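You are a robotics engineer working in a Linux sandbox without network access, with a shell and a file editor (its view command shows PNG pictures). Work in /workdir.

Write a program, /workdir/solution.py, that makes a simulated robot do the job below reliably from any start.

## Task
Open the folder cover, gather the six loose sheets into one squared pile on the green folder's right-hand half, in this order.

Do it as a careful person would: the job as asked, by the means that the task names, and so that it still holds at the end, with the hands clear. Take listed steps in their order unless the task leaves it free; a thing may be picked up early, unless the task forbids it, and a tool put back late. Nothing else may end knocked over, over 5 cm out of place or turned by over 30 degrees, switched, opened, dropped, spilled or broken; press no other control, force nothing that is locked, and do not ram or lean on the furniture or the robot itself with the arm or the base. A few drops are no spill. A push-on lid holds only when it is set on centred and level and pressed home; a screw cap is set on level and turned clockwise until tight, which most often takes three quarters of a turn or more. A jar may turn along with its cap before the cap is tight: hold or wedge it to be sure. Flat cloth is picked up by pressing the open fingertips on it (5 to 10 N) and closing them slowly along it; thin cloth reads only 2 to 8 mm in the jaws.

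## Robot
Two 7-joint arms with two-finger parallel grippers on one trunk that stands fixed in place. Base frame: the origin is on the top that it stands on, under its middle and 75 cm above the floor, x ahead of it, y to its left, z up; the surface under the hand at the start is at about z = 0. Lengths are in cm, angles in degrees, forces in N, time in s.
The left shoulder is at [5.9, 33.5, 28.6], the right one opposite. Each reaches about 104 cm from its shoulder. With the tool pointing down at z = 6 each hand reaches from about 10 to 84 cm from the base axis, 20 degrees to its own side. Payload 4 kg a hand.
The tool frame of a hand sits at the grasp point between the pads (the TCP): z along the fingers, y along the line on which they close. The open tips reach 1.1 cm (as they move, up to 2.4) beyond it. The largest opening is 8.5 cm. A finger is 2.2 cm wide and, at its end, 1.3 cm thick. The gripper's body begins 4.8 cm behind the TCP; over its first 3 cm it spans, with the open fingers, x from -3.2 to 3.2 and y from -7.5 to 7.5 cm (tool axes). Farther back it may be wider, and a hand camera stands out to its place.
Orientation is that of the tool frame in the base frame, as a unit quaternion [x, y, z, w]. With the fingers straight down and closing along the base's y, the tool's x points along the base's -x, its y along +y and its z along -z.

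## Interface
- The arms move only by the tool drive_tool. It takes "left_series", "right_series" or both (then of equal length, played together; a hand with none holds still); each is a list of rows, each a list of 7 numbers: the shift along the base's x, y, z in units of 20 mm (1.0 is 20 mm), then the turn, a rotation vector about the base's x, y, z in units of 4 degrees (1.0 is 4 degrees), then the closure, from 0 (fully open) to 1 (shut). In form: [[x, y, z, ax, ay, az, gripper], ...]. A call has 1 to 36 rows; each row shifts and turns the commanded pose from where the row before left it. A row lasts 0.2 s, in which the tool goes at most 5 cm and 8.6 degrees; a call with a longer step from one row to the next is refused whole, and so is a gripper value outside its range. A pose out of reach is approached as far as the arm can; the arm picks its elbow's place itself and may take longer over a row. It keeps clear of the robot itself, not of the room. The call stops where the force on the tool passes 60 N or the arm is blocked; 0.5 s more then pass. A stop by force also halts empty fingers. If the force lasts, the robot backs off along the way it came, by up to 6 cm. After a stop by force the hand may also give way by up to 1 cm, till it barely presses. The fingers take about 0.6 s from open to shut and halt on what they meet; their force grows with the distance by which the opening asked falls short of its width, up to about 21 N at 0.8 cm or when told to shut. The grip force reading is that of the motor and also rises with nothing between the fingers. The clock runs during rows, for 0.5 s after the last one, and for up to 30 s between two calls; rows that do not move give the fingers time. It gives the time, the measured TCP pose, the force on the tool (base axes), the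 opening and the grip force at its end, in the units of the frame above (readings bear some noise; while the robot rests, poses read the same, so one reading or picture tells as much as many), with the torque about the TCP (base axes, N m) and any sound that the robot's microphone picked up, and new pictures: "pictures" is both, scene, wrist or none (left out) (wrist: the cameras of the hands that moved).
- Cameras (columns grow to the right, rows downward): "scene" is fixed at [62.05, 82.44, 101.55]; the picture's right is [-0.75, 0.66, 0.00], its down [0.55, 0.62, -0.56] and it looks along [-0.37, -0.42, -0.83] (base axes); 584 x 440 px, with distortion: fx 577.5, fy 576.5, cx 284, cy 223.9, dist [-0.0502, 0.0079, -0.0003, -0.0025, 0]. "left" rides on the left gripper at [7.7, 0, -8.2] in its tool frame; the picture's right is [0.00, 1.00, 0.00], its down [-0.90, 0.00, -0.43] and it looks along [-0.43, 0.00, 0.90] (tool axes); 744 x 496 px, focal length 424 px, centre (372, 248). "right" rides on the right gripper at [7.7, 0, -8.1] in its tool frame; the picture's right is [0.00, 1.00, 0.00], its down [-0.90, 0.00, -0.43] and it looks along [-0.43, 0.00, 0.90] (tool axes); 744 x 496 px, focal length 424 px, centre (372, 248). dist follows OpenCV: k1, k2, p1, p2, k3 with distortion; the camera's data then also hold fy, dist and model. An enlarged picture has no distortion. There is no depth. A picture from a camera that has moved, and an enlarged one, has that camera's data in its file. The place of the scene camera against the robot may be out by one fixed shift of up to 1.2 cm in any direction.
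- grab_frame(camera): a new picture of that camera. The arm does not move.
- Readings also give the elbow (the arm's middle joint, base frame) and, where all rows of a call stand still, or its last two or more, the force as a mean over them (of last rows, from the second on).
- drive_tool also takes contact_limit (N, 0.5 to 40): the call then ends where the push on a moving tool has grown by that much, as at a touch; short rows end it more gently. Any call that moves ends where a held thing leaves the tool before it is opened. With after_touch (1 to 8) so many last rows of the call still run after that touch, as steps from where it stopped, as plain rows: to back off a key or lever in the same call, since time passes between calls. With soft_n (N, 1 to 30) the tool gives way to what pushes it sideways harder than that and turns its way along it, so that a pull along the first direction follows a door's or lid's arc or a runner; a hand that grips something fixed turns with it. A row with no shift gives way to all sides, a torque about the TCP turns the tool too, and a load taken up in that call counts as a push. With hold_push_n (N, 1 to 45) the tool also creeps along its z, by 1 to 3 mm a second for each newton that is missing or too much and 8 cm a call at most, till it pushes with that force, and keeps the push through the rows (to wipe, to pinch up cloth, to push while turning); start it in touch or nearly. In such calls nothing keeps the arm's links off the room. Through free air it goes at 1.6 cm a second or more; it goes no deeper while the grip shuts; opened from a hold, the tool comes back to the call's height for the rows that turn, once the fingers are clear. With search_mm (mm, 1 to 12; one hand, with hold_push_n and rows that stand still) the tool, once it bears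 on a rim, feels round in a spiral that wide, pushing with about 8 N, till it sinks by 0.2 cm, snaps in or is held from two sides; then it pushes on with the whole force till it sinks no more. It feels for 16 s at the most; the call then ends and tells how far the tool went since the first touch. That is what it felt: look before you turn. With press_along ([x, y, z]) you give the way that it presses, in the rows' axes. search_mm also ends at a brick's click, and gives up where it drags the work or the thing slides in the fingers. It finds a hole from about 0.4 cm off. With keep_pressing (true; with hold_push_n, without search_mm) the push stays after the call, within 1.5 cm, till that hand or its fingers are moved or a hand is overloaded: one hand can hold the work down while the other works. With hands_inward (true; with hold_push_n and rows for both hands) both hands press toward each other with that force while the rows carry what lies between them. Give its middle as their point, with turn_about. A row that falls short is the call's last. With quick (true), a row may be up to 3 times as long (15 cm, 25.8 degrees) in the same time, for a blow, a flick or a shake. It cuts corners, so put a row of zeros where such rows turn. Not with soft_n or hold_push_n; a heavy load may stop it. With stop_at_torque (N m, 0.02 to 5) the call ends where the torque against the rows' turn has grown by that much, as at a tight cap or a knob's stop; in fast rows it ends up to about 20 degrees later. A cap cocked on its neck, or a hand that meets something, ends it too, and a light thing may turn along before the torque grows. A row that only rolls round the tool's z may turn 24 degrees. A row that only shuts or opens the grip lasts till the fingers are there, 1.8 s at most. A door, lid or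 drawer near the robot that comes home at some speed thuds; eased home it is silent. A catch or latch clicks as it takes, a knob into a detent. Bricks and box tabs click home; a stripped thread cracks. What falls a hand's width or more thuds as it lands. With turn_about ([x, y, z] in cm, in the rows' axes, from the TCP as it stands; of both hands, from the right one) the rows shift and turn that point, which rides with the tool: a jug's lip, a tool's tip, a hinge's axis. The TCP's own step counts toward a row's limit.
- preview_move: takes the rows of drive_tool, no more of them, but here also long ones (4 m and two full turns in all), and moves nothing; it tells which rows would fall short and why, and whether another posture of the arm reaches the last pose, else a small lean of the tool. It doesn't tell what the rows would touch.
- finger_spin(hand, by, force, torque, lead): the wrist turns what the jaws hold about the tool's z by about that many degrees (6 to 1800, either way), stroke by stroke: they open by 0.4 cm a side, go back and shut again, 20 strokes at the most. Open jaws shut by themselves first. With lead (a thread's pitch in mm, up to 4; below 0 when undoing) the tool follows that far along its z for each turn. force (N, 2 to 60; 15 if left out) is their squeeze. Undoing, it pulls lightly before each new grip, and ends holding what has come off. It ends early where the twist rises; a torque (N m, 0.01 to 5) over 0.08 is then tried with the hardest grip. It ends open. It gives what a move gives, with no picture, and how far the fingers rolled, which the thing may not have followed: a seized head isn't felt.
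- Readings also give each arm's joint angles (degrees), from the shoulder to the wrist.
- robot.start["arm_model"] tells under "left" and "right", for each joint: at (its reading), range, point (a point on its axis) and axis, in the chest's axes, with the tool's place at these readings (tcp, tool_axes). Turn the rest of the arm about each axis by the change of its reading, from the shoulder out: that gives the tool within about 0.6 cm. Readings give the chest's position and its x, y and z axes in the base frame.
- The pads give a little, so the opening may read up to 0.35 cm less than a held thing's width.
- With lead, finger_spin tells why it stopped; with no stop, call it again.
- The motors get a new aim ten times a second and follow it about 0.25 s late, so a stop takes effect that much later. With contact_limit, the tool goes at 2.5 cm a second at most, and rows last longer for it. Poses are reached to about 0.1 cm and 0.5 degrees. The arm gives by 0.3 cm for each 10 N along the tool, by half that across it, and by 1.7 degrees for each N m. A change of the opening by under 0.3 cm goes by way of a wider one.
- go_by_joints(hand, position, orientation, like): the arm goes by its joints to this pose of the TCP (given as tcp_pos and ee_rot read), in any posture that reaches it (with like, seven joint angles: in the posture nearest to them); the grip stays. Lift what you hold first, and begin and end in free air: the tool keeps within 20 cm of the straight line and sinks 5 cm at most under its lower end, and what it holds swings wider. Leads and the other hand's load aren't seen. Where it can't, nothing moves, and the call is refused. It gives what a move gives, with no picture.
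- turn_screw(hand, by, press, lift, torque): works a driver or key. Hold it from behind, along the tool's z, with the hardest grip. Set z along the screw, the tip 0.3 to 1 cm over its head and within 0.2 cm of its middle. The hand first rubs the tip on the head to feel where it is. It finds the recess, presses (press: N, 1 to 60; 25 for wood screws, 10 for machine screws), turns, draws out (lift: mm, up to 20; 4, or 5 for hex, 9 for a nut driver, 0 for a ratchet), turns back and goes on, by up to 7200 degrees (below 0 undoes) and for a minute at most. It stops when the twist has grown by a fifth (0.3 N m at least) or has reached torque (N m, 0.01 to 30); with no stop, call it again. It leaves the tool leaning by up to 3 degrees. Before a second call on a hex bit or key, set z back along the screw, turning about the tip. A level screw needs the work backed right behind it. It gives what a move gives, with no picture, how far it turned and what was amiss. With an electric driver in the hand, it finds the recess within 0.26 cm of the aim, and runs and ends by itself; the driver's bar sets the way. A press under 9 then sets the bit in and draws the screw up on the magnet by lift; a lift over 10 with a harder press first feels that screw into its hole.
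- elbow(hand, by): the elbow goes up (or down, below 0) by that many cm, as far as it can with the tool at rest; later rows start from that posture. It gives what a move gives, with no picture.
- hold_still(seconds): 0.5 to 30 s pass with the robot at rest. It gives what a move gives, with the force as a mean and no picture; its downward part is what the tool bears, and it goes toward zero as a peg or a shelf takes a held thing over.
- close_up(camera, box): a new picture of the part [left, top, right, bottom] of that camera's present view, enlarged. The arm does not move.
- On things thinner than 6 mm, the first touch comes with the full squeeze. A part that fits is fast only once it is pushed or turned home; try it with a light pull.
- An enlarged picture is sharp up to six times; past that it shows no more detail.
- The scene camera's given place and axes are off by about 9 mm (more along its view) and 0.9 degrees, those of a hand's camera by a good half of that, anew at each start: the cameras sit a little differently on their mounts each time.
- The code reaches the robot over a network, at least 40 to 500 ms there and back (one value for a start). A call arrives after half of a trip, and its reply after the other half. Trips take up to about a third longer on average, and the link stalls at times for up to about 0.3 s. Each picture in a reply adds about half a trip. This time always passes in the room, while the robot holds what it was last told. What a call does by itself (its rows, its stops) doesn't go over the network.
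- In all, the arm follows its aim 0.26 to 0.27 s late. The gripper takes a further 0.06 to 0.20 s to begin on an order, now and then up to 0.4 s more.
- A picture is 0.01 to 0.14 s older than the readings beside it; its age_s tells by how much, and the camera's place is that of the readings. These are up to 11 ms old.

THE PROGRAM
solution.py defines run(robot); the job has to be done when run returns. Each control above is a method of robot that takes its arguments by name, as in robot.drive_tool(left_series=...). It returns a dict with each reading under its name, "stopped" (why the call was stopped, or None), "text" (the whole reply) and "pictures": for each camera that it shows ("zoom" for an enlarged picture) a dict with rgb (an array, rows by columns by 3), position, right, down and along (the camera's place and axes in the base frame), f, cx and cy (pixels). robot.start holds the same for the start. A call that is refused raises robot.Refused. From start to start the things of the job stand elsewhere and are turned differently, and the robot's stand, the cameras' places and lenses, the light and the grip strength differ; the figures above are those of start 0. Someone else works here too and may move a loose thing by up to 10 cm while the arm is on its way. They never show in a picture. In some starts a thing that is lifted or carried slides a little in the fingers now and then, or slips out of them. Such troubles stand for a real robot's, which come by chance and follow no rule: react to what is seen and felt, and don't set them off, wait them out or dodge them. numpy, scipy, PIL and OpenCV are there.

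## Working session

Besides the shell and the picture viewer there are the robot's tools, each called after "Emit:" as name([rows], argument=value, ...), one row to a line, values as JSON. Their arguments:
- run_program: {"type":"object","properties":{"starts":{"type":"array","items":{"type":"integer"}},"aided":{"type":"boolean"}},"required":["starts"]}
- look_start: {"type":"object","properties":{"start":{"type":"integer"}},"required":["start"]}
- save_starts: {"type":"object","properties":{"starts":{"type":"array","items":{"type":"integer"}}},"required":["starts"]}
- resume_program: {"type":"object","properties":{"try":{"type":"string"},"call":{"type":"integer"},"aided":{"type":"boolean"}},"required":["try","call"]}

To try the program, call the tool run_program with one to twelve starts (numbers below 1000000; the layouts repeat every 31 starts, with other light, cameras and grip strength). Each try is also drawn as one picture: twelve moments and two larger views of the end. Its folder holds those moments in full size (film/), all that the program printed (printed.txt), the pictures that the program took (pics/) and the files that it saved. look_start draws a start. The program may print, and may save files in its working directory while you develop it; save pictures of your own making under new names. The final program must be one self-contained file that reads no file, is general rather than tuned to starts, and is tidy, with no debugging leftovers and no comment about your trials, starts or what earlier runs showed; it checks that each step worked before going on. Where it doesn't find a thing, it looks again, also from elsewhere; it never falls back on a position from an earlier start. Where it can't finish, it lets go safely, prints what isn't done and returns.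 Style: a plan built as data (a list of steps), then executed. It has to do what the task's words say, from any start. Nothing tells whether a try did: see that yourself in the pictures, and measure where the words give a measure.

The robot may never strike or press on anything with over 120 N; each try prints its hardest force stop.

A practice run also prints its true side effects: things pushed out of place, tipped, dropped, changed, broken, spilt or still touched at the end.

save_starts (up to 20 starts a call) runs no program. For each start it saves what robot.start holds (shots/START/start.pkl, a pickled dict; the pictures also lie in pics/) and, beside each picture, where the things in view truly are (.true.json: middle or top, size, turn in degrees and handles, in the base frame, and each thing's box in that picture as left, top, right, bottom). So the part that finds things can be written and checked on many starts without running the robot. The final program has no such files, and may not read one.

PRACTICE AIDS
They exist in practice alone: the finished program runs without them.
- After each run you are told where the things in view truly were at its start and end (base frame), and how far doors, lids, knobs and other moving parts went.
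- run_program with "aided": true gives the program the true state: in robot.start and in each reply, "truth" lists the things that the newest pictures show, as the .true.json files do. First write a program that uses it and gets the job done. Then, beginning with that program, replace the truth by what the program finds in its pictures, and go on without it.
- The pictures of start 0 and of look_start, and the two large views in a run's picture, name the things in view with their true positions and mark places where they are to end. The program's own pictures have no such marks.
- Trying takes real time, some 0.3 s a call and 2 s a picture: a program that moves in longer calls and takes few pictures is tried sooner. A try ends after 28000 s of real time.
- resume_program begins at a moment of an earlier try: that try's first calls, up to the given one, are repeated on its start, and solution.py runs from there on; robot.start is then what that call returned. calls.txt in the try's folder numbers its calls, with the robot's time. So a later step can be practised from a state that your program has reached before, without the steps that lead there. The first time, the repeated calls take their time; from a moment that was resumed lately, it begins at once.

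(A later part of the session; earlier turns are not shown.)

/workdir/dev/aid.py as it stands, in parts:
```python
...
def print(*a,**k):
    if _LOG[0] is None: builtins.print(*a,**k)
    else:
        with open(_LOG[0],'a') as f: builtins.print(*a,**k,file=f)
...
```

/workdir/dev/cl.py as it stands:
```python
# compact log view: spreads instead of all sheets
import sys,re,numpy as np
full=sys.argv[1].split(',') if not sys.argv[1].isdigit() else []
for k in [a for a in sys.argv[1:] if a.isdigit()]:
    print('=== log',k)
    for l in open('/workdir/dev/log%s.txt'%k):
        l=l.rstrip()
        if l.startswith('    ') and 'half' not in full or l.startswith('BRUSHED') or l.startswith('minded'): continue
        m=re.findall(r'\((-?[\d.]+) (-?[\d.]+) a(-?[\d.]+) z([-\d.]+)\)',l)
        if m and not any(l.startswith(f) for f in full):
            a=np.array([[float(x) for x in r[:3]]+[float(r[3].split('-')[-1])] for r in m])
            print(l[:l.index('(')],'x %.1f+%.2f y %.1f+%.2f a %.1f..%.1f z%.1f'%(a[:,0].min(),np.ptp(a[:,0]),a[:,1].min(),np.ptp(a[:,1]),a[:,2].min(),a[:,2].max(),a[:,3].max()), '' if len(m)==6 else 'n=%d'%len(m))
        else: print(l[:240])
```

```bash
cd /workdir && cat dev/kin.py dev/fake.py dev/check.py dev/chroma.py dev/tab.py dev/mont.py dev/at.py
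```

```text
import pickle,numpy as np
exec(open('/workdir/dev/motion.py').read())
M={R:{'at': [51.72, 24.74, 2.9, 60.34, -1.22, 94.87, 130.78],'point': [[6.0, -33.0, -12.83], [6.42, -33.33, 0.0], [12.38, -26.82, 19.11], [17.35, -19.49, 38.2], [30.44, -3.35, 39.99], [37.32, 4.65, 40.9], [37.32, 4.68, 24.16]], 'axis': [[0.0, 0.0, 1.0], [-0.785, 0.6195, 0.0], [-0.2593, -0.3285, -0.9082], [-0.7556, 0.6547, -0.0211], [-0.651, -0.7542, -0.0863], [-0.757, 0.6534, 0.0001], [-0.0008, -0.0011, 1.0]], 'tcp': [37.33, 4.7, 9.95], 'tool_axes': [[-1.0, 0.0004, -0.0008], [0.0004, 1.0, 0.0011], [0.0008, 0.0011, -1.0]]}}
M[L]=dict(at=M[R]['at'],point=np.array(M[R]['point'])*[1,-1,1],axis=np.array(M[R]['axis'])*[-1,1,-1],tcp=np.array(M[R]['tcp'])*[1,-1,1],tool_axes=np.diag([-1.,1,-1]))
CH=np.array([0,0,28.55])
def fk(h,q):
    m=M[h]; Rr=Rot.identity(); t=np.zeros(3); P=[];A=[]
    for pt,ax,at,qq in zip(np.array(m['point']),np.array(m['axis']),m['at'],q):
        P.append(Rr.apply(pt)+t+CH); A.append(Rr.apply(ax)); r=Rot.from_rotvec(ax/np.linalg.norm(ax)*np.radians(qq-at))
        t=Rr.apply(pt-r.apply(pt))+t; Rr=Rr*r
    return Rr.apply(m['tcp'])+t+CH,Rr*Rot.from_matrix(np.array(m['tool_axes']).T),np.array(P),np.array(A)
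def ik(h,q,p,r,w=np.ones(7),it=3):
    q=np.array(q,float)
    for _ in range(it):
        p0,r0,P,A=fk(h,q); J=np.vstack([np.cross(A,p0-P).T/100,A.T]); e=np.r_[(p-p0)/100,(r*r0.inv()).as_rotvec()]
        q+=np.degrees(w*(J.T@np.linalg.solve(J*w@J.T+1e-5*np.eye(6),e)))
    return q
def path(h,q,a,b,w=np.ones(7)):
    n=int(max(np.linalg.norm((b-a)[:3])/1.5,np.linalg.norm((b-a)[3:6])/4))+1; out=[]
    for c in np.linspace(a,b,n+1)[1:]: q=ik(h,q,c[:3],orient(*c[3:6]),w,2); out.append(q)
    return out
if __name__=='__main__':
    np.set_printoptions(precision=1,suppress=True,linewidth=200)
    seq=[([37.33,4.67,38.55,0],[51.7,24.7,2.9,60.3,-1.2,94.9,130.8]),([33,10,36,-90],[68.1,27.6,19.2,61.6,-8.7,92.2,38.7]),None,([33,10,36,-90],[89.2,36.5,67.2,62.7,-33.8,99.5,57.0]),
    ([38,0,10,-90],[81.3,45.8,57.9,101.9,-45.1,59.0,84.3]),([38,-5,5,-270],[86.2,68.6,84.5,111.6,-71.8,77.4,-67.7]),([20,9,5,0],[97.2,42.9,39.0,108.0,-38.7,42.8,143.8]),([20,9,5,-180],[105.5,48.7,54.2,108.1,-51.1,51.5,-25.8]),([33,20,5,0],[67.5,52.7,8.8,72.5,-8.6,55.1,122.9]),([27,26,8,8],[73.9,54.8,7.9,61.9,-7.0,63.6,121.7]),([33,30,5,-270],[82.5,72.6,57.0,43.4,-53.8,81.9,-137.1]),([38,-5,5,-270],[77.8,49.7,59.0,112.2,-55.8,52.5,-79.1]),([38,-5,5,-90],[49.6,37.2,12.7,110.5,-14.0,33.7,62.6]),([25,0,30,-90],[72.4,10.4,14.9,96.6,-2.7,73.3,33.3])]
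    for s,e in zip(seq,seq[1:]):
        if s and e: print(e[0],path(R,s[1],np.r_[s[0],0,0],np.r_[e[0],0,0])[-1],np.array(e[1]))
import sys
exec(open('/workdir/dev/kin.py').read().split("if __name__")[0])
LIM=np.array([[-175,175],[-126,126],[-175,175],[2,145],[-175,175],[-117,117],[-175,175]])
def boxd(p,c,yaw,half,z0,z1):
    d=p[:,:2]-c; q=np.c_[abs(d@unit(yaw))-half[0],abs(d@unit(yaw+90))-half[1],np.maximum(z0-p[:,2],p[:,2]-z1)]
BOX={'rmon':((42,-24.7),-3.4,(26.8,1.3),9.3,42),'rstand':((43.2,-26.9),-3,(11.8,8.9),0,1.3),'lmon':((63.7,65.4),93.3,(25.2,1.3),9.3,42),'lstand':((67.3,66),93,(11.8,8.9),0,1.3),'tower':((74.6,-10),88,(16.6,4.6),0,34),'keyb':((73,28),90,(22,7),0,4.5),'mouse':((66.8,49),57,(6,3.2),0,3.6)}
def spheres(h,q):
    p,r,Pj,A=fk(h,q); S=SHOULDER[h]; E=Pj[3]; W=Pj[5]
    pts=[np.linspace(S,E,12),np.linspace(E,W,9),np.linspace(W,p+r.apply([0,0,-12]),6),p+r.apply([[0,y,-6.5] for y in (-4.5,0,4.5)]),p+r.apply([[7.7,0,-8.2]]),p+r.apply([[0,4.7,0],[0,-4.7,0]])]
    rad=[4.6,4.4,4.6,3.2,3.0,1.1]; names=['upper','fore','wrist','body','cam','tip']
    return np.vstack(pts),np.concatenate([[a]*len(x) for a,x in zip(rad,pts)]),sum([[a]*len(x) for a,x in zip(names,pts)],[])
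class Fake:
    class Refused(Exception): pass
    def __init__(s,off,start):
        s.off=np.array(off); s.q={}; s.cmd={}; s.g={L:0,R:0}; s.t=0; s.worst={}; s.tag='start'; s.calls=0; s.sw=[]
        for h in (L,R):
            q=np.array(start[h+'_joint angles'],float); s.q[h]=ik(h,q,np.array(start[h+'_tcp_pos']),Rot.from_quat(start[h+'_ee_rot']),it=6); s.cmd[h]=[np.array(start[h+'_tcp_pos']),Rot.from_quat(start[h+'_ee_rot'])]
        s.start=s.read()
    def read(s,stopped=None):
        o=dict(stopped=stopped,text='',time_s=s.t)
        for h in (L,R):
            p,r,Pj,A=fk(h,s.q[h]); o.update({h+'_tcp_pos':p,h+'_ee_rot':r.as_quat(),h+'_joint angles':s.q[h],h+'_elbow':Pj[3],h+'_opening':gap(s.g[h]),h+'_contact_force':[1,-5,0]})
        return o
    def note(s,k,v,info=''):
        k=(s.tag,k)
        if v<s.worst.get(k,(99,))[0]: s.worst[k]=(round(float(v),1),info)
    def check(s,hands):
        SP={h:spheres(h,s.q[h]) for h in (L,R)}
        for h in hands:
            p,r,n=SP[h]; info=np.round(s.cmd[h][0]).tolist()
            for name,(c,yaw,half,z0,z1) in BOX.items():
                d=boxd(p,np.array(c)+s.off,yaw,half,z0,z1)-r; i=d.argmin(); s.note(h[0]+' '+name,d[i],(n[i],info))
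            d=np.linalg.norm(p[:,:2],axis=1)-1.8-r; i=d.argmin(); s.note(h[0]+' pole',d[i],(n[i],info))
            for hh in (L,R):
                d=(np.linalg.norm(np.c_[p[:,:2]-SHOULDER[hh][:2],np.maximum(p[:,2]-30,0)],axis=1)-5-r)[21:]; i=d.argmin(); s.note(h[0]+' column',d[i],(n[21+i],info))
            m=np.minimum(s.q[h]-LIM[:,0],LIM[:,1]-s.q[h]); m[3]=min(145-s.q[h][3],s.q[h][3]-20); s.note(h[0]+' joint',m.min()-2,(m.argmin()+1,round(s.q[h][m.argmin()]),info))
            if not getattr(s,'quiet',0): s.note(h[0]+' ikerr',5-10*np.linalg.norm(fk(h,s.q[h])[0]-s.cmd[h][0]),info)
        d=np.linalg.norm(SP[L][0][:,None]-SP[R][0],axis=2)-SP[L][1][:,None]-SP[R][1]; i,j=np.unravel_index(d.argmin(),d.shape); s.note('arms',d[i,j],(SP[L][2][i],SP[R][2][j],np.round(s.cmd[L][0]).tolist(),np.round(s.cmd[R][0]).tolist()))
    def drive_tool(s,left_series=None,right_series=None,**k):
        ser={h:x for h,x in ((L,left_series),(R,right_series)) if x}; n=len(list(ser.values())[0]); assert n<=36
        for i in range(n):
            for h,rows in ser.items():
                r=np.array(rows[i]); assert np.linalg.norm(r[:3])<=2.5 and np.linalg.norm(r[3:6])<=2.15,r
                for _ in range(2):
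                    s.cmd[h]=[s.cmd[h][0]+r[:3],Rot.from_rotvec(r[3:6]*2,degrees=True)*s.cmd[h][1]]; s.q[h]=ik(h,s.q[h],*s.cmd[h],it=2)
                s.g[h]=r[6]
            s.check(ser)
        s.t+=0.2*n+0.7; s.calls+=1
        if R in ser: s.trace('drive')
        return s.read()
    def elbow(s,hand,by):
        h=hand; z1=fk(h,s.q[h])[2][3][2]+by
        for _ in range(200):
            p0,r0,Pj,A=fk(h,s.q[h]); J=np.vstack([np.cross(A,p0-Pj).T/100,A.T]); n=np.linalg.svd(J)[2][-1]
            dz=fk(h,s.q[h]+n*0.5)[2][3][2]-Pj[3][2]; 
            if (z1-Pj[3][2])*by<=0: break
            s.q[h]=ik(h,s.q[h]+n*1.5*np.sign(dz*by),*s.cmd[h],it=1); s.check([h])
        s.trace('elbow'); s.t+=2; s.calls+=1
        return s.read()
    def go_by_joints(s,hand,position,orientation,like):
        h=hand; s.cmd[h]=[np.array(position),Rot.from_quat(orientation)]; q=ik(h,like,*s.cmd[h],it=6); s.quiet=True
        s.note(h[0]+' jump',6-abs(q-s.q[h]).max()/40,(s.q[h].round().tolist(),q.round().tolist())); z0=min(fk(h,s.q[h])[0][2],position[2])
        for qq in np.linspace(s.q[h],q,14):
            s.q[h]=qq; s.check([h]); s.note(h[0]+' low',fk(h,qq)[0][2]-2.5,np.round(position).tolist())
        if h==R: s.trace('joints')
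        s.quiet=False; s.t+=3; s.calls+=1
        return s.read()
    def trace(s,w):
        import os
        if s.tag in os.environ.get('TR',''):
            p,r,n=SP=spheres(R,s.q[R]); c,yaw,half,z0,z1=BOX['rmon']; d=(boxd(p,np.array(c)+s.off,yaw,half,z0,z1)-r).min()
            print('     ',s.tag,w,s.cmd[R][0].round(),s.q[R].round(),'mon %.1f pole %.1f'%(d,(np.linalg.norm(p[:,:2],axis=1)-1.8-r).min()))
    def hold_still(s,seconds): return s.read()
    def report(s,lim=2):
        for k,v in s.worst.items():
            if v[0]<lim and 'jump' not in k[1]: print('  ',k,v)
        print('   time',round(s.t),'calls',s.calls)
exec(open('/workdir/dev/fake.py').read()); sys.path.insert(0,'/workdir/dev'); from tab import truth
exec(open('/workdir/dev/truth_eyes.py').read()); TE=Eyes
exec(open('/workdir/dev/work.py').read())
def fol(*a): pass
rel=elb=hg=fol
def pilepose(a): return e.cs.mean((0,1))[:2],0
def rel(a,tag):
    if tag in('entered',): e.cs[:,:,:2]+=(a.place(L)+a.place(R))[:2]/2-e.cs.mean((0,1))[:2]
    if tag=='under': e.f=(e.cs.mean((0,1))[:2]+[0,4.9],-90)
def shp(a,tag):
    e.cs=e.cs.copy(); c=e.cs.mean(1)
    if tag=='drawn in': e.cs[:,:,:2]+=(np.array([[-.7,1.6],[-3,4.7],[-7.3,11],[-6,8],[-2.5,6],[-6,9]]))[:,None]
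    if tag=='pressed': e.cs[:,:,1]+=(np.clip(c[:,1],0,a.place(L)[1]-7)-c[:,1])[:,None]
    if tag.startswith('closed 90'): e.cs[:,:,1]+=((a.place(L)[1]+a.place(R)[1])/2-c[:,1])[:,None]
    if tag.startswith('closed 0'): e.cs[:,:,0]+=((a.place(L)[0]+a.place(R)[0])/2-c[:,0])[:,None]
B=[t['corners'] for t in truth(0) if t['name']=='sheet of paper']
class Eyes(TE):
    def folder(s): return s.f
    base=folder
    def paper(s):
        m=np.zeros((400,640),np.uint8)
        for c in s.cs: cv2.fillConvexPoly(m,np.round((np.array(c)[:,1::-1]+[60,0])*4).astype(np.int32),1)
        s.m=m; return np.argwhere(m)/4-[0,60]
def offset(s): return (0,0) if s in (0,25) else (5,-20) if s in (15,26) else (-5,-20) if s==28 else (0,-20) if s in (6,9,10,13,16,19,27) else (5,5)
import os; P.update(eval(os.environ.get('P','{}')))
for s in map(int,sys.argv[1:]):
    off=offset(s); f=Fake(off,pickle.load(open('/workdir/shots/%d/start.pkl'%s,'rb'))); j=Job(f); e=j.eyes; print('start',s,off)
    g=[t for t in truth(s) if t['name']=='green folder'][0]; e.f=(np.array(g['centre'][:2]),g['yaw']); e.cs=np.array(B)+[*off,0]
    d0=j.steer_folder
    def steer(c,goal,by,via):
        d0(c,goal,by,via); e.f=(goal,e.f[1]+(by if np.linalg.norm(c-SHOULDER[L][:2])>23.5 else 0))
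    j.steer_folder=steer
    for name in os.environ.get('ST','sweep,place_folder,open_cover,square,transfer').split(','):
        f.tag=name; getattr(j,name)(); print('   %s t %.0f'%(name,f.t),end=';')
        if 0: e.cs=[np.array([[-19,-15,0],[21,-11,0],[19,15,0],[-21,11,0]])+[*j.pile_spot,0]]
    print(); f.report()
import pickle,numpy as np,cv2,sys
def plan(pic,x=(0,80),y=(-45,95),res=4):
    X,Y=np.meshgrid(np.arange(x[0],x[1],1/res),np.arange(y[0],y[1],1/res),indexing='ij')
    d=np.stack([X,Y,0*X],-1)-pic['position']; z=np.maximum(d@pic['along'],1e-3)
    u=pic['cx']+pic['f']*(d@pic['right'])/z; v=pic['cy']+pic['f']*(d@pic['down'])/z
    return cv2.remap(pic['rgb'],u.astype('f4'),v.astype('f4'),cv2.INTER_LINEAR)
rows=[]
for s in map(int,sys.argv[1:]):
    st=pickle.load(open('/workdir/shots/%d/start.pkl'%s,'rb')); pic=st['pictures']['right']; im=pic['rgb']
    g=cv2.GaussianBlur(im.astype('f4'),(0,0),2)+2; l=np.log(g)
    b=l[...,2]-(l[...,0]+l[...,1])/2; r=l[...,0]-l[...,1]
    m=g.min(2)>60
    f=lambda c,k:cv2.cvtColor(np.clip(128+(c-np.median(c[m]))*k,0,255).astype('u1'),cv2.COLOR_GRAY2RGB)
    rows.append(cv2.resize(np.vstack([im,f(b,900),f(r,1800)]),None,fx=.42,fy=.42,interpolation=cv2.INTER_AREA))
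cv2.imwrite('/workdir/dev/v.png',np.hstack(rows)[...,::-1])
import json,pickle,numpy as np
def truth(s):
    out={}
    for c in ('scene','left','right'):
        d=json.load(open(f'shots/{s}/pics/000_{c}.true.json'))
        for t in d['things']:
            out[(t['name'],tuple(t['centre']))]=t
    return list(out.values())
if __name__=='__main__':
  for s in range(31):
    d=pickle.load(open(f'shots/{s}/start.pkl','rb'))
    print('==',s,'L',d['left_tcp_pos'],'R',d['right_tcp_pos'],'scene',d['pictures']['scene']['position'],d['pictures']['scene']['f'],d['pictures']['left']['f'],d['pictures']['left']['rgb'].shape)
    for t in truth(s):
        if t['name']=='sheet of paper':
            c=np.array(t['corners']); e=[c[1]-c[0],c[2]-c[1]]; e=max(e,key=np.linalg.norm)
            print('   sheet',t['centre'],round((np.degrees(np.arctan2(e[1],e[0]))+90)%180-90,1),t['top_z'])
        elif 'folder' in t['name']: print('  ',{k:v for k,v in t.items() if k not in('box','moves','shut_open')})
        elif 'key' not in t['name'] and 'joint' not in t['name'] and 'slide' not in t['name']: print('  ',t['name'],t['centre'])
import sys
from PIL import Image, ImageDraw
def mont(files,out,cols=2,w=744,gain=1.0):
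    ims=[Image.open(f).convert('RGB') for f in files]
    h=int(w*ims[0].height/ims[0].width)
    rows=(len(ims)+cols-1)//cols
    M=Image.new('RGB',(w*cols,h*rows))
    for i,im in enumerate(ims):
        s=min(w/im.width,h/im.height)
        im=im.resize((int(im.width*s),int(im.height*s)),Image.LANCZOS).point(lambda v:min(255,int(v*gain)))
        ImageDraw.Draw(im).text((3,3),files[i].split('/')[-1],fill=(255,255,0))
        M.paste(im,((i%cols)*w,(i//cols)*h))
    M.save(out)
if __name__=='__main__':
    mont(sys.argv[4:],'/workdir/dev/v.png',int(sys.argv[1]),int(sys.argv[2]),float(sys.argv[3]))
# usage: at.py RUN TAG START... -> scene picture files at log tag
import sys,re,glob
run,tag=sys.argv[1:3]
for s in sys.argv[3:]:
    d='runs/%s_start%s'%(run,s); k=re.search(r'log (\d+)',open(d+'/printed.txt').read())[1]
    t=[float(re.search(r' t(\d+)',l)[1]) for l in open('dev/log%s.txt'%k) if l.startswith(tag)][0]
    g=[float(l.split()[1]) for l in open(d+'/calls.txt') if 'grab_frame' in l or 'close_up' in l]
    fs=sorted(f for f in glob.glob(d+'/pics/*.png') if '/000_' not in f)
    print(fs[[i for i,x in enumerate(g) if x>t-0.6][0]],end=' ')
```

View /workdir/start0/pics/000_scene.png

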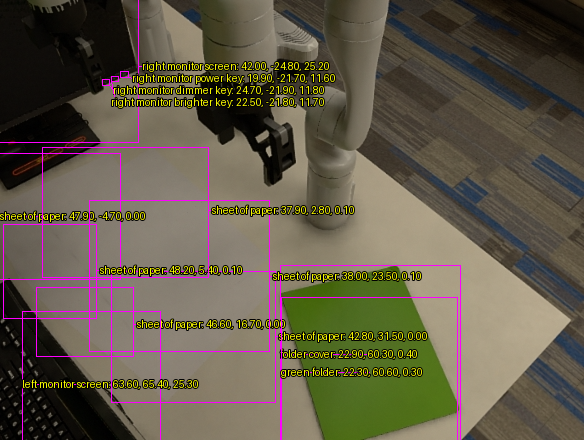

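```bash
cd /workdir && ls runs | tail -15 && python dev/cl.py 0 1 | cut -c1-220 && python -c "
import json
d=json.load(open('shots/0/pics/000_scene.true.json'))
for t in d['things']:
    if 'folder' in t['name'] or 'sheet' in t['name']: print(t)
print([k for k in d if k!='things'])
"
```

```text
025_start25
025_start28
025_start3
025_start4
025_start6
026_start0
026_start1
026_start10
026_start15
026_start2
026_start25
026_start28
026_start3
026_start6
026_start9
=== log 0
start t0  x 37.9+10.30 y -24.7+36.20 a -7.0..12.0 z0.2 
start t0 cover -0.3 base [32.1, 37.8] 149.0 0 FL [-0.3  0.1 -0.2] FR [-0.1  0.7 -0.5]
drawn in t15  x 33.4+11.30 y -13.8+25.32 a -7.2..9.7 z0.2 
pressed t42  x 31.4+12.42 y -1.9+12.95 a -7.1..14.0 z0.3 
steered by 0 t57 cover -0.3 base [30.4, 49.5] 143.0 0 FL [0.5 0.1 1.1] FR [-0.5  0.3  0.6]
closed 90/2.5 t76  x 29.9+12.37 y 3.2+3.55 a -4.8..10.7 z0.7 
steered by 123 t110 cover -0.3 base [33.2, 38.6] -102.0 0 FL [ 0.2  0.3 -0.3] FR [0.5 0.1 0.1]
in t137 cover -0.3 base [33.5, 39.4] -104.0 0 FL [0.4 0.5 4.1] FR [-1.  -4.   2.7]
up t140 cover 1.8 base [33.5, 39.5] -104.0 0 FL [-0.4  2.4  5. ] FR [-1.5 -5.3 -0.6]
70 t156 cover 67.8 base [33.6, 39.7] -105.0 0 FL [ 0.9 -0.2  0.6] FR [-0.3 -0.2 -0.4]
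open t172 cover 180.0 base [33.0, 38.4] -105.0 0 FL [0.4 0.2 0.4] FR [-0.2 -0.3  0.4]
STOP stopped in row 6 (left hand): the force on the tool passed its limit at 60 N (the readings are from after the stop); the commanded pose is now the mea [] {'left': array([  68.8,   10.2,    5.3, -360. ,   -3. ,   -0.
closed 0/1.8 t196  x 35.0+10.77 y 5.5+7.05 a 6.5..21.8 z1.0 
closed 90/2.5 t222  x 36.6+10.83 y 3.1+3.58 a 2.2..19.9 z1.0 
stroke 90/12 t232  x 35.5+11.12 y 3.8+1.90 a -4.8..11.1 z0.8 
stroke 90/5 t242  x 35.5+10.95 y 4.4+0.71 a -3.5..3.6 z1.1 
stroke 90/1 t252  x 35.6+10.92 y 4.2+0.49 a -2.7..-0.1 z2.6 
STOP stopped in row 6 (left hand): the force on the tool passed its limit at 60 N (the readings are from after the stop); the commanded pose is now the mea [] {'left': array([  64.5,    4.1,    5.5, -359.4,   -4. ,    0.
closed 0/-0.6 t281  x 36.4+9.72 y 4.1+0.58 a -0.4..2.7 z0.9 
closed 90/1.0 t305  x 36.4+9.78 y 4.4+0.45 a -0.8..2.3 z0.8 
stroke 90/0 t315  x 34.6+9.58 y 4.5+0.58 a 1.0..2.0 z4.1 
free t318  x 34.5+9.57 y 4.5+0.35 a -0.4..1.7 z1.0 
arched t342 F [27.4, 31.9] -114.0  x 19.0+8.58 y -21.3+3.60 a 23.2..25.5 z0.9 
near t348 F [21.4, 33.8] -122.0  x 17.8+14.71 y -26.1+10.75 a 31.6..34.7 z0.7 
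entered t352 F [19.7, 35.7] -123.0  x 18.0+16.59 y -21.8+7.49 a 32.5..34.6 z0.9 
flat t356 F [19.7, 35.7] -123.0  x 16.8+17.83 y -22.6+8.54 a 33.6..36.2 z1.0 
CATCH diag k[-8.3 10.2] y-35 d[0.  0.1 0.1 0.1 1.3 1.2] z0.8
  back k[-8.2 12.8] y-35 d[0.  0.1 0.1 0.  1.2 1.2] z0.8
  again k[-8.6 10.5] y-36 d[0.  0.1 0.  0.  1.2 1.2] z0.8
CATCH diag k[-8.9  9.5] y-36 d[0.  0.1 0.1 0.1 2.1 2.1] z0.7
  back k[-8.8 12. ] y-36 d[0.  0.1 0.  0.  2.  2. ] z0.7
  again k[-9.6  9.8] y-38 d[0.  0.1 0.  0.  2.  2. ] z0.7
CATCH diag k[-9.3  8.8] y-37 d[0.  0.1 0.1 0.1 2.6 2.5] z0.7
  back k[-11.  10.] y-37 d[0.  0.1 0.1 0.  2.5 2.5] z0.7
  again k[-9.1  8.8] y-37 d[0.  0.1 0.1 0.1 2.6 2.6] z0.7
CATCH diag k[-8.   7.6] y-35 d[1.1 1.1 1.1 1.1 4.  4. ] z0.6
  back k[-9.8  8.8] y-35 d[1.1 1.1 1.1 1.1 4.  3.9] z0.6
  again k[-7.5  7.8] y-34 d[1.1 1.1 1.1 1.1 4.  4. ] z0.6
CATCH diag k[-6.5  6.5] y-32 d[1.4 1.4 1.4 1.3 4.3 4.5] z2.0
  back k[-8.2  7.6] y-32 d[1.4 1.4 1.4 1.3 4.3 4.6] z0.6
  again k[-6.4  6.5] y-32 d[1.4 1.4 1.4 1.3 4.3 4.6] z1.9
TRIAL diag catches 5 worst 4.5 end k[-2.2 -2.7] y-23 d[1.6 1.6 1.6 1.6 3.3 3. ] z0.9
  out k[-18.2  22.1] y-52 d[31.7 31.9 32.  31.8 33.1  6.2] z0.6
CATCH side k[ 3.9 13. ] y-29 d[31.7 31.9 32.  31.8 33.3 33.6] z0.5
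  back k[ 3.9 13. ] y-29 d[31.7 31.9 32.  31.8 33.3 33.6] z0.5
  again k[ 3.9 12.8] y-29 d[31.7 31.9 32.  31.8 33.2 33.5] z0.5
STOP stopped in row 3 (right hand): the force on the tool passed its limit at 60 N (the readings are from after the stop); the commanded pose is now the me [] {'left': array([  36.8,   27.1,    1. , -266.5,    0.8,   -0.
TRIAL side catches 1 worst 33.6 end k[ 0.6 11.9] y-32 d[32.7 32.7 32.8 32.6 33.  33.3] z0.6
  out k[-15.4  22.7] y-29 d[32.7 32.7 32.8 32.6 32.9 33.3] z0.6
TRIAL diag catches 0 worst 33.3 end k[-10.2   0.5] y-25 d[ 4.4  4.3  4.4  4.3 30.3  8.9] z1.9
  out k[-13.2  22.1] y-23 d[33.1 33.3 33.3 33.  33.7 34.1] z0.5
CATCH side k[ 1. 12.] y-27 d[34.6 34.8 34.8 34.6 18.4 19. ] z0.4
  back k[ 0.8 14.5] y-27 d[34.6 34.8 34.8 34.5 18.5 19.1] z0.4
  again k[ 0.7 11.8] y-28 d[34.7 34.8 34.9 34.6 19.8 20.4] z0.4
CATCH side k[-1.7  9.7] y-27 d[36.6 36.7 36.7 36.5 21.2 21.9] z0.4
  back k[-1.9 12. ] y-27 d[36.6 36.7 36.7 36.4 21.2 21.9] z0.4
  again k[-1.6  9.4] y-27 d[36.8 36.9 36.8 36.6 21.3 22. ] z0.4
CATCH side k[-4.4  7. ] y-27 d[38.7 38.7 38.7 38.5 23.1 23.7] z0.4
  back k[-4.1  9.3] y-26 d[38.7 38.7 38.7 38.5 23.1 23.7] z0.4
  again k[-3.8  6.7] y-26 d[38.8 38.8 38.7 38.6 23.2 23.8] z0.4
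CATCH side k[-6.9  4. ] y-27 d[41.4 41.4 41.2 41.2 25.8 26.4] z0.4
  back k[-6.7  6.6] y-26 d[41.4 41.4 41.2 41.2 25.8 26.4] z0.4
  again k[-6.5  3.7] y-27 d[41.6 41.6 41.4 41.4 26.  26.7] z0.4
CATCH side k[-9.4  1. ] y-27 d[44.4 44.3 44.2 44.1 29.1 29.7] z0.4
  back k[-9.3  3.4] y-27 d[44.4 44.3 44.1 44.1 29.1 29.7] z0.4
  again k[-8.9  0.9] y-27 d[44.5 44.4 44.2 44.1 29.1 29.8] z0.4
TRIAL side catches 5 worst 44.4 end k[-8.9  0.9] y-27 d[44.5 44.4 44.2 44.1 29.1 29.8] z0.4
released t617 F [16.1, 24.4] -117.0  x 10.0+10.37 y -29.4+8.01 a -15.2..18.0 z0.4 
SHORT  ['left hand out of reach, approached as far as the arm can: row 2 (row 2: joint 4 at its end (1 is at the shoulder); short by 1.7 cm and 0.0 degrees)'] {'left': array([  26.5,   37.8,    7.3, -297.1,    0.3,   -0.
SHORT  ['left hand out of reach, approached as far as the arm can: row 4 (row 4: joint 4 at its end (1 is at the shoulder); short by 0.0 cm and 0.0 degrees)'] {'left': array([  26.7,   37.8,    6.7, -297.2,    0.7,   -0.
SHORT  ['left hand out of reach, approached as far as the arm can: row 2 (row 2: joint 4 at its end (1 is at the shoulder); short by 0.0 cm and 0.0 degrees)'] {'left': array([  26.8,   37.9,    6.3, -297.2,    0.7,   -0.
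dragged t649 F [20.9, 47.9] -113.0  x -2.0+12.60 y -27.9+3.11 a -36.6..-9.0 z2.1 
=== log 1
start t0  x 37.9+10.30 y -24.7+36.20 a -7.0..12.0 z0.2 
start t0 cover -0.3 base [31.5, 40.8] 90.0 0 FL [0.6 0.1 0.4] FR [ 0.9  0.1 -0.2]
drawn in t14  x 33.5+10.35 y -13.8+30.79 a -7.1..9.7 z0.2 
pressed t30  x 33.4+10.50 y -1.8+13.41 a -7.1..9.5 z0.3 
steered by 0 t42 cover -0.3 base [31.6, 42.0] 90.0 0 FL [ 0.4 -0.4 -0.1] FR [0.8 0.6 0.6]
closed 90/2.5 t57  x 30.7+10.93 y 2.2+5.70 a 0.0..7.7 z0.4 
steered by 176 t97 cover -0.3 base [32.8, 39.5] -107.0 0 FL [-0.3 -0.7  0.2] FR [ 0.1 -0.7  0.5]
steered by 10 t112 cover -0.3 base [33.0, 38.1] -98.0 0 FL [0.3 0.  0.7] FR [-0.4 -0.1  0. ]
in t137 cover -0.3 base [33.4, 39.2] -100.0 0 FL [0.8 3.8 5.2] FR [-1.6 -6.1  2.5]
up t139 cover 1.5 base [33.4, 39.2] -100.0 0 FL [0.  4.1 4.1] FR [-1.8 -5.8  0.2]
70 t155 cover 68.2 base [33.4, 39.3] -100.0 0 FL [0.9 0.1 0.8] FR [-0.2  0.9 -0.7]
open t169 cover 180.0 base [33.1, 38.0] -100.0 0 FL [0.2 0.  0.3] FR [-0.1  0.4 -0.7]
closed 0/1.8 t191  x 33.8+4.33 y 3.0+5.75 a -1.5..6.1 z0.3 
closed 90/2.5 t216  x 33.9+4.40 y 2.2+5.35 a -0.4..7.2 z0.3 
stroke 90/12 t225  x 34.1+4.55 y 3.5+2.58 a -2.5..2.5 z0.4 
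stroke 90/5 t235  x 34.2+4.70 y 4.4+1.10 a -2.7..0.4 z0.3 
stroke 90/1 t244  x 34.0+4.70 y 4.7+0.50 a -2.3..0.2 z0.3 
closed 0/-0.6 t268  x 36.2+0.10 y 4.6+0.68 a -1.9..0.4 z1.7 
closed 90/1.0 t292  x 36.1+0.03 y 4.7+0.60 a -1.0..0.6 z0.3 
stroke 90/0 t301  x 35.9+0.35 y 4.9+0.05 a -0.4..0.0 z0.6 
free t304  x 35.9+0.35 y 4.9+0.05 a -0.4..0.0 z0.3 
arched t326 F [33.1, 38.0] -100.0  x 8.0+0.03 y -32.3+0.13 a 9.4..9.9 z2.0 
near t330 F [33.1, 38.0] -100.0  x 7.2+0.03 y -26.3+0.10 a 9.6..10.0 z2.8 
entered t332 F [33.1, 39.8] -98.0  x 5.9+0.05 y -23.7+0.05 a 6.2..6.8 z3.2 
flat t336 F [33.3, 40.1] -98.0  x 5.8+0.06 y -23.8+0.05 a 6.8..7.4 z0.3 
CATCH side k[11.3  8.9] y-6 d[2.  2.1 2.  2.  2.  0.8] z5.6
  back k[11.3 11.4] y-6 d[0.  0.  0.1 0.  0.1 0. ] z0.3
  again k[11.8  8.7] y-6 d[1.4 0.6 0.5 0.5 0.5 0.6] z3.9
CATCH   again k[11.8  8.7] y-6 d[1.4 0.6 0.5 0.5 0.5 0.6] z3.9
  back k[11.5 11.3] y-6 d[0.  0.  0.1 0.  0.1 0. ] z0.5
  again k[11.   8.6] y-6 d[0.  0.1 0.1 0.  0.1 0.1] z1.0
CATCH side k[16.1 -2.9] y-2 d[29.7  0.5  0.4  0.4 29.7 29.7] z1.9
  back k[16.3 -0. ] y-1 d[0.1 0.  0.1 0.1 0.1 0.1] z0.7
  again k[16.6 -2.9] y-1 d[0.1 0.  0.1 0.1 0.1 0. ] z0.6
TRIAL side catches 3 worst 29.7 end k[16.2 -6.5] y1 d[0.1 0.  0.1 0.1 0.1 0.1] z0.6
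  out k[11.7 10.3] y-6 d[0.1 0.  0.1 0.1 0.1 0.1] z0.9
TRIAL diag catches 0 worst 0.1 end k[15.9 -6.4] y1 d[0.1 0.1 0.1 0.  0.1 0.1] z0.7
  out k[11.6 10.3] y-6 d[0.1 0.1 0.1 0.1 0.1 0.1] z0.7
CATCH side k[11.6  8.8] y-6 d[1.1 1.2 0.3 0.3 0.3 0.3] z3.6
  back k[11.6 11.3] y-6 d[0.1 0.1 0.1 0.1 0.1 0.1] z0.6
  again k[12.1  8.5] y-6 d[1.4 1.5 1.3 0.4 0.4 0.4] z4.1
CATCH   again k[12.1  8.5] y-6 d[1.4 1.5 1.3 0.4 0.4 0.4] z4.1
  back k[11.7 11.3] y-6 d[0.1 0.1 0.1 0.1 0.1 0.1] z0.6
  again k[11.5  8.7] y-5 d[0.1 0.1 0.1 0.1 0.1 0.1] z1.1
TRIAL side catches 2 worst 1.2 end k[16.3 -6.5] y1 d[0.1 0.1 0.1 0.  0.1 0.1] z0.7
  out k[11.7 10.3] y-6 d[0.1 0.1 0.1 0.1 0.1 0.1] z0.7
CATCH diag k[11.7  9.3] y-6 d[0.5 0.7 0.1 0.1 0.1 0.1] z2.7
  back k[11.7 11.8] y-6 d[0.1 0.1 0.1 0.1 0.1 0.1] z0.6
  again k[12.1  9. ] y-6 d[0.8 0.8 0.2 0.3 0.3 0.3] z3.0
CATCH   again k[12.1  9. ] y-6 d[0.8 0.8 0.2 0.3 0.3 0.3] z3.0
  back k[11.7 11.8] y-6 d[0.1 0.1 0.1 0.1 0.1 0.1] z0.6
  again k[11.2  9. ] y-6 d[0.1 0.1 0.1 0.1 0.1 0.1] z1.4
CATCH diag k[12.   6.1] y-5 d[29.7  0.4  0.2  0.2 29.7 29.7] z2.7
  back k[11.4  8.5] y-5 d[0.5 0.1 0.1 0.1 0.1 0.1] z2.4
  again k[12.3  5.9] y-5 d[29.7  0.3  0.2  0.2  0.2  0.2] z3.3
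CATCH   again k[12.3  5.9] y-5 d[29.7  0.3  0.2  0.2  0.2  0.2] z3.3
  back k[11.4  8.5] y-5 d[0.1 0.1 0.1 0.1 0.1 0.1] z1.3
  again k[11.6  5.8] y-5 d[0.1 0.1 0.2 0.1 0.1 0.1] z1.6
TRIAL diag catches 4 worst 29.7 end k[15.5 -6.7] y-0 d[0.1 0.1 0.1 0.1 0.1 0.1] z1.6
released t488 F [35.9, 21.3] -91.0  x -0.1+0.05 y -5.6+0.10 a -0.2..0.4 z1.2 
dragged t506 F [35.9, 21.3] -91.0  x -1.3+0.29 y -2.2+0.90 a -9.4..-3.6 z1.2 
{'name': 'folder cover', 'centre': [22.9, 60.3, 0.4], 'handles': [[11.7, 65.8, 0.4]], 'moves': 'turns', 'axis': [0.44, 0.9, 0.0], 'pivot': [33.3, 55.2, 0.3], 'now': -0.3, 'shut_open': [0.0, 180.0], 'box': [280, 265, 460, 449]}
{'name': 'sheet of paper', 'centre': [42.8, 31.5, 0.0], 'corners': [[59.2, 23.6, 0.0], [55.7, 44.3, 0.0], [26.4, 39.4, 0.0], [29.9, 18.7, 0.0]], 'top_z': 0.1, 'box': [111, 271, 275, 402]}
{'name': 'sheet of paper', 'centre': [46.6, 16.7, 0.0], 'corners': [[63.3, 9.5, 0.0], [58.9, 30.0, 0.0], [29.9, 23.9, 0.1], [34.3, 3.3, 0.0]], 'top_z': 0.1, 'box': [36, 287, 133, 356]}
{'name': 'sheet of paper', 'centre': [47.9, -4.7, 0.0], 'corners': [[63.9, 3.9, 0.0], [34.4, 7.5, 0.1], [31.9, -13.3, 0.1], [61.4, -16.9, 0.0]], 'top_z': 0.1, 'box': [-13, 153, 120, 279]}
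{'name': 'sheet of paper', 'centre': [48.2, 5.4, 0.1], 'corners': [[63.5, -4.5, 0.1], [62.6, 16.5, 0.1], [32.9, 15.2, 0.1], [33.8, -5.7, 0.1]], 'top_z': 0.1, 'box': [3, 224, 96, 318]}
{'name': 'sheet of paper', 'centre': [38.0, 23.5, 0.1], 'corners': [[53.2, 13.5, 0.2], [52.5, 34.5, 0.1], [22.8, 33.5, 0.0], [23.5, 12.5, 0.0]], 'top_z': 0.2, 'box': [89, 200, 269, 351]}
{'name': 'sheet of paper', 'centre': [37.9, 2.8, 0.1], 'corners': [[53.2, -7.0, 0.1], [52.3, 13.9, 0.2], [22.6, 12.6, 0.0], [23.5, -8.3, 0.0]], 'top_z': 0.2, 'box': [42, 147, 208, 277]}
{'name': 'green folder', 'centre': [22.3, 60.6, 0.3], 'size': [24.5, 30.8, 0.5], 'yaw': 154.0, 'tilt': 0, 'foot_top_z': [0.0, 0.5], 'box': [281, 297, 457, 450]}
['time_s']
```

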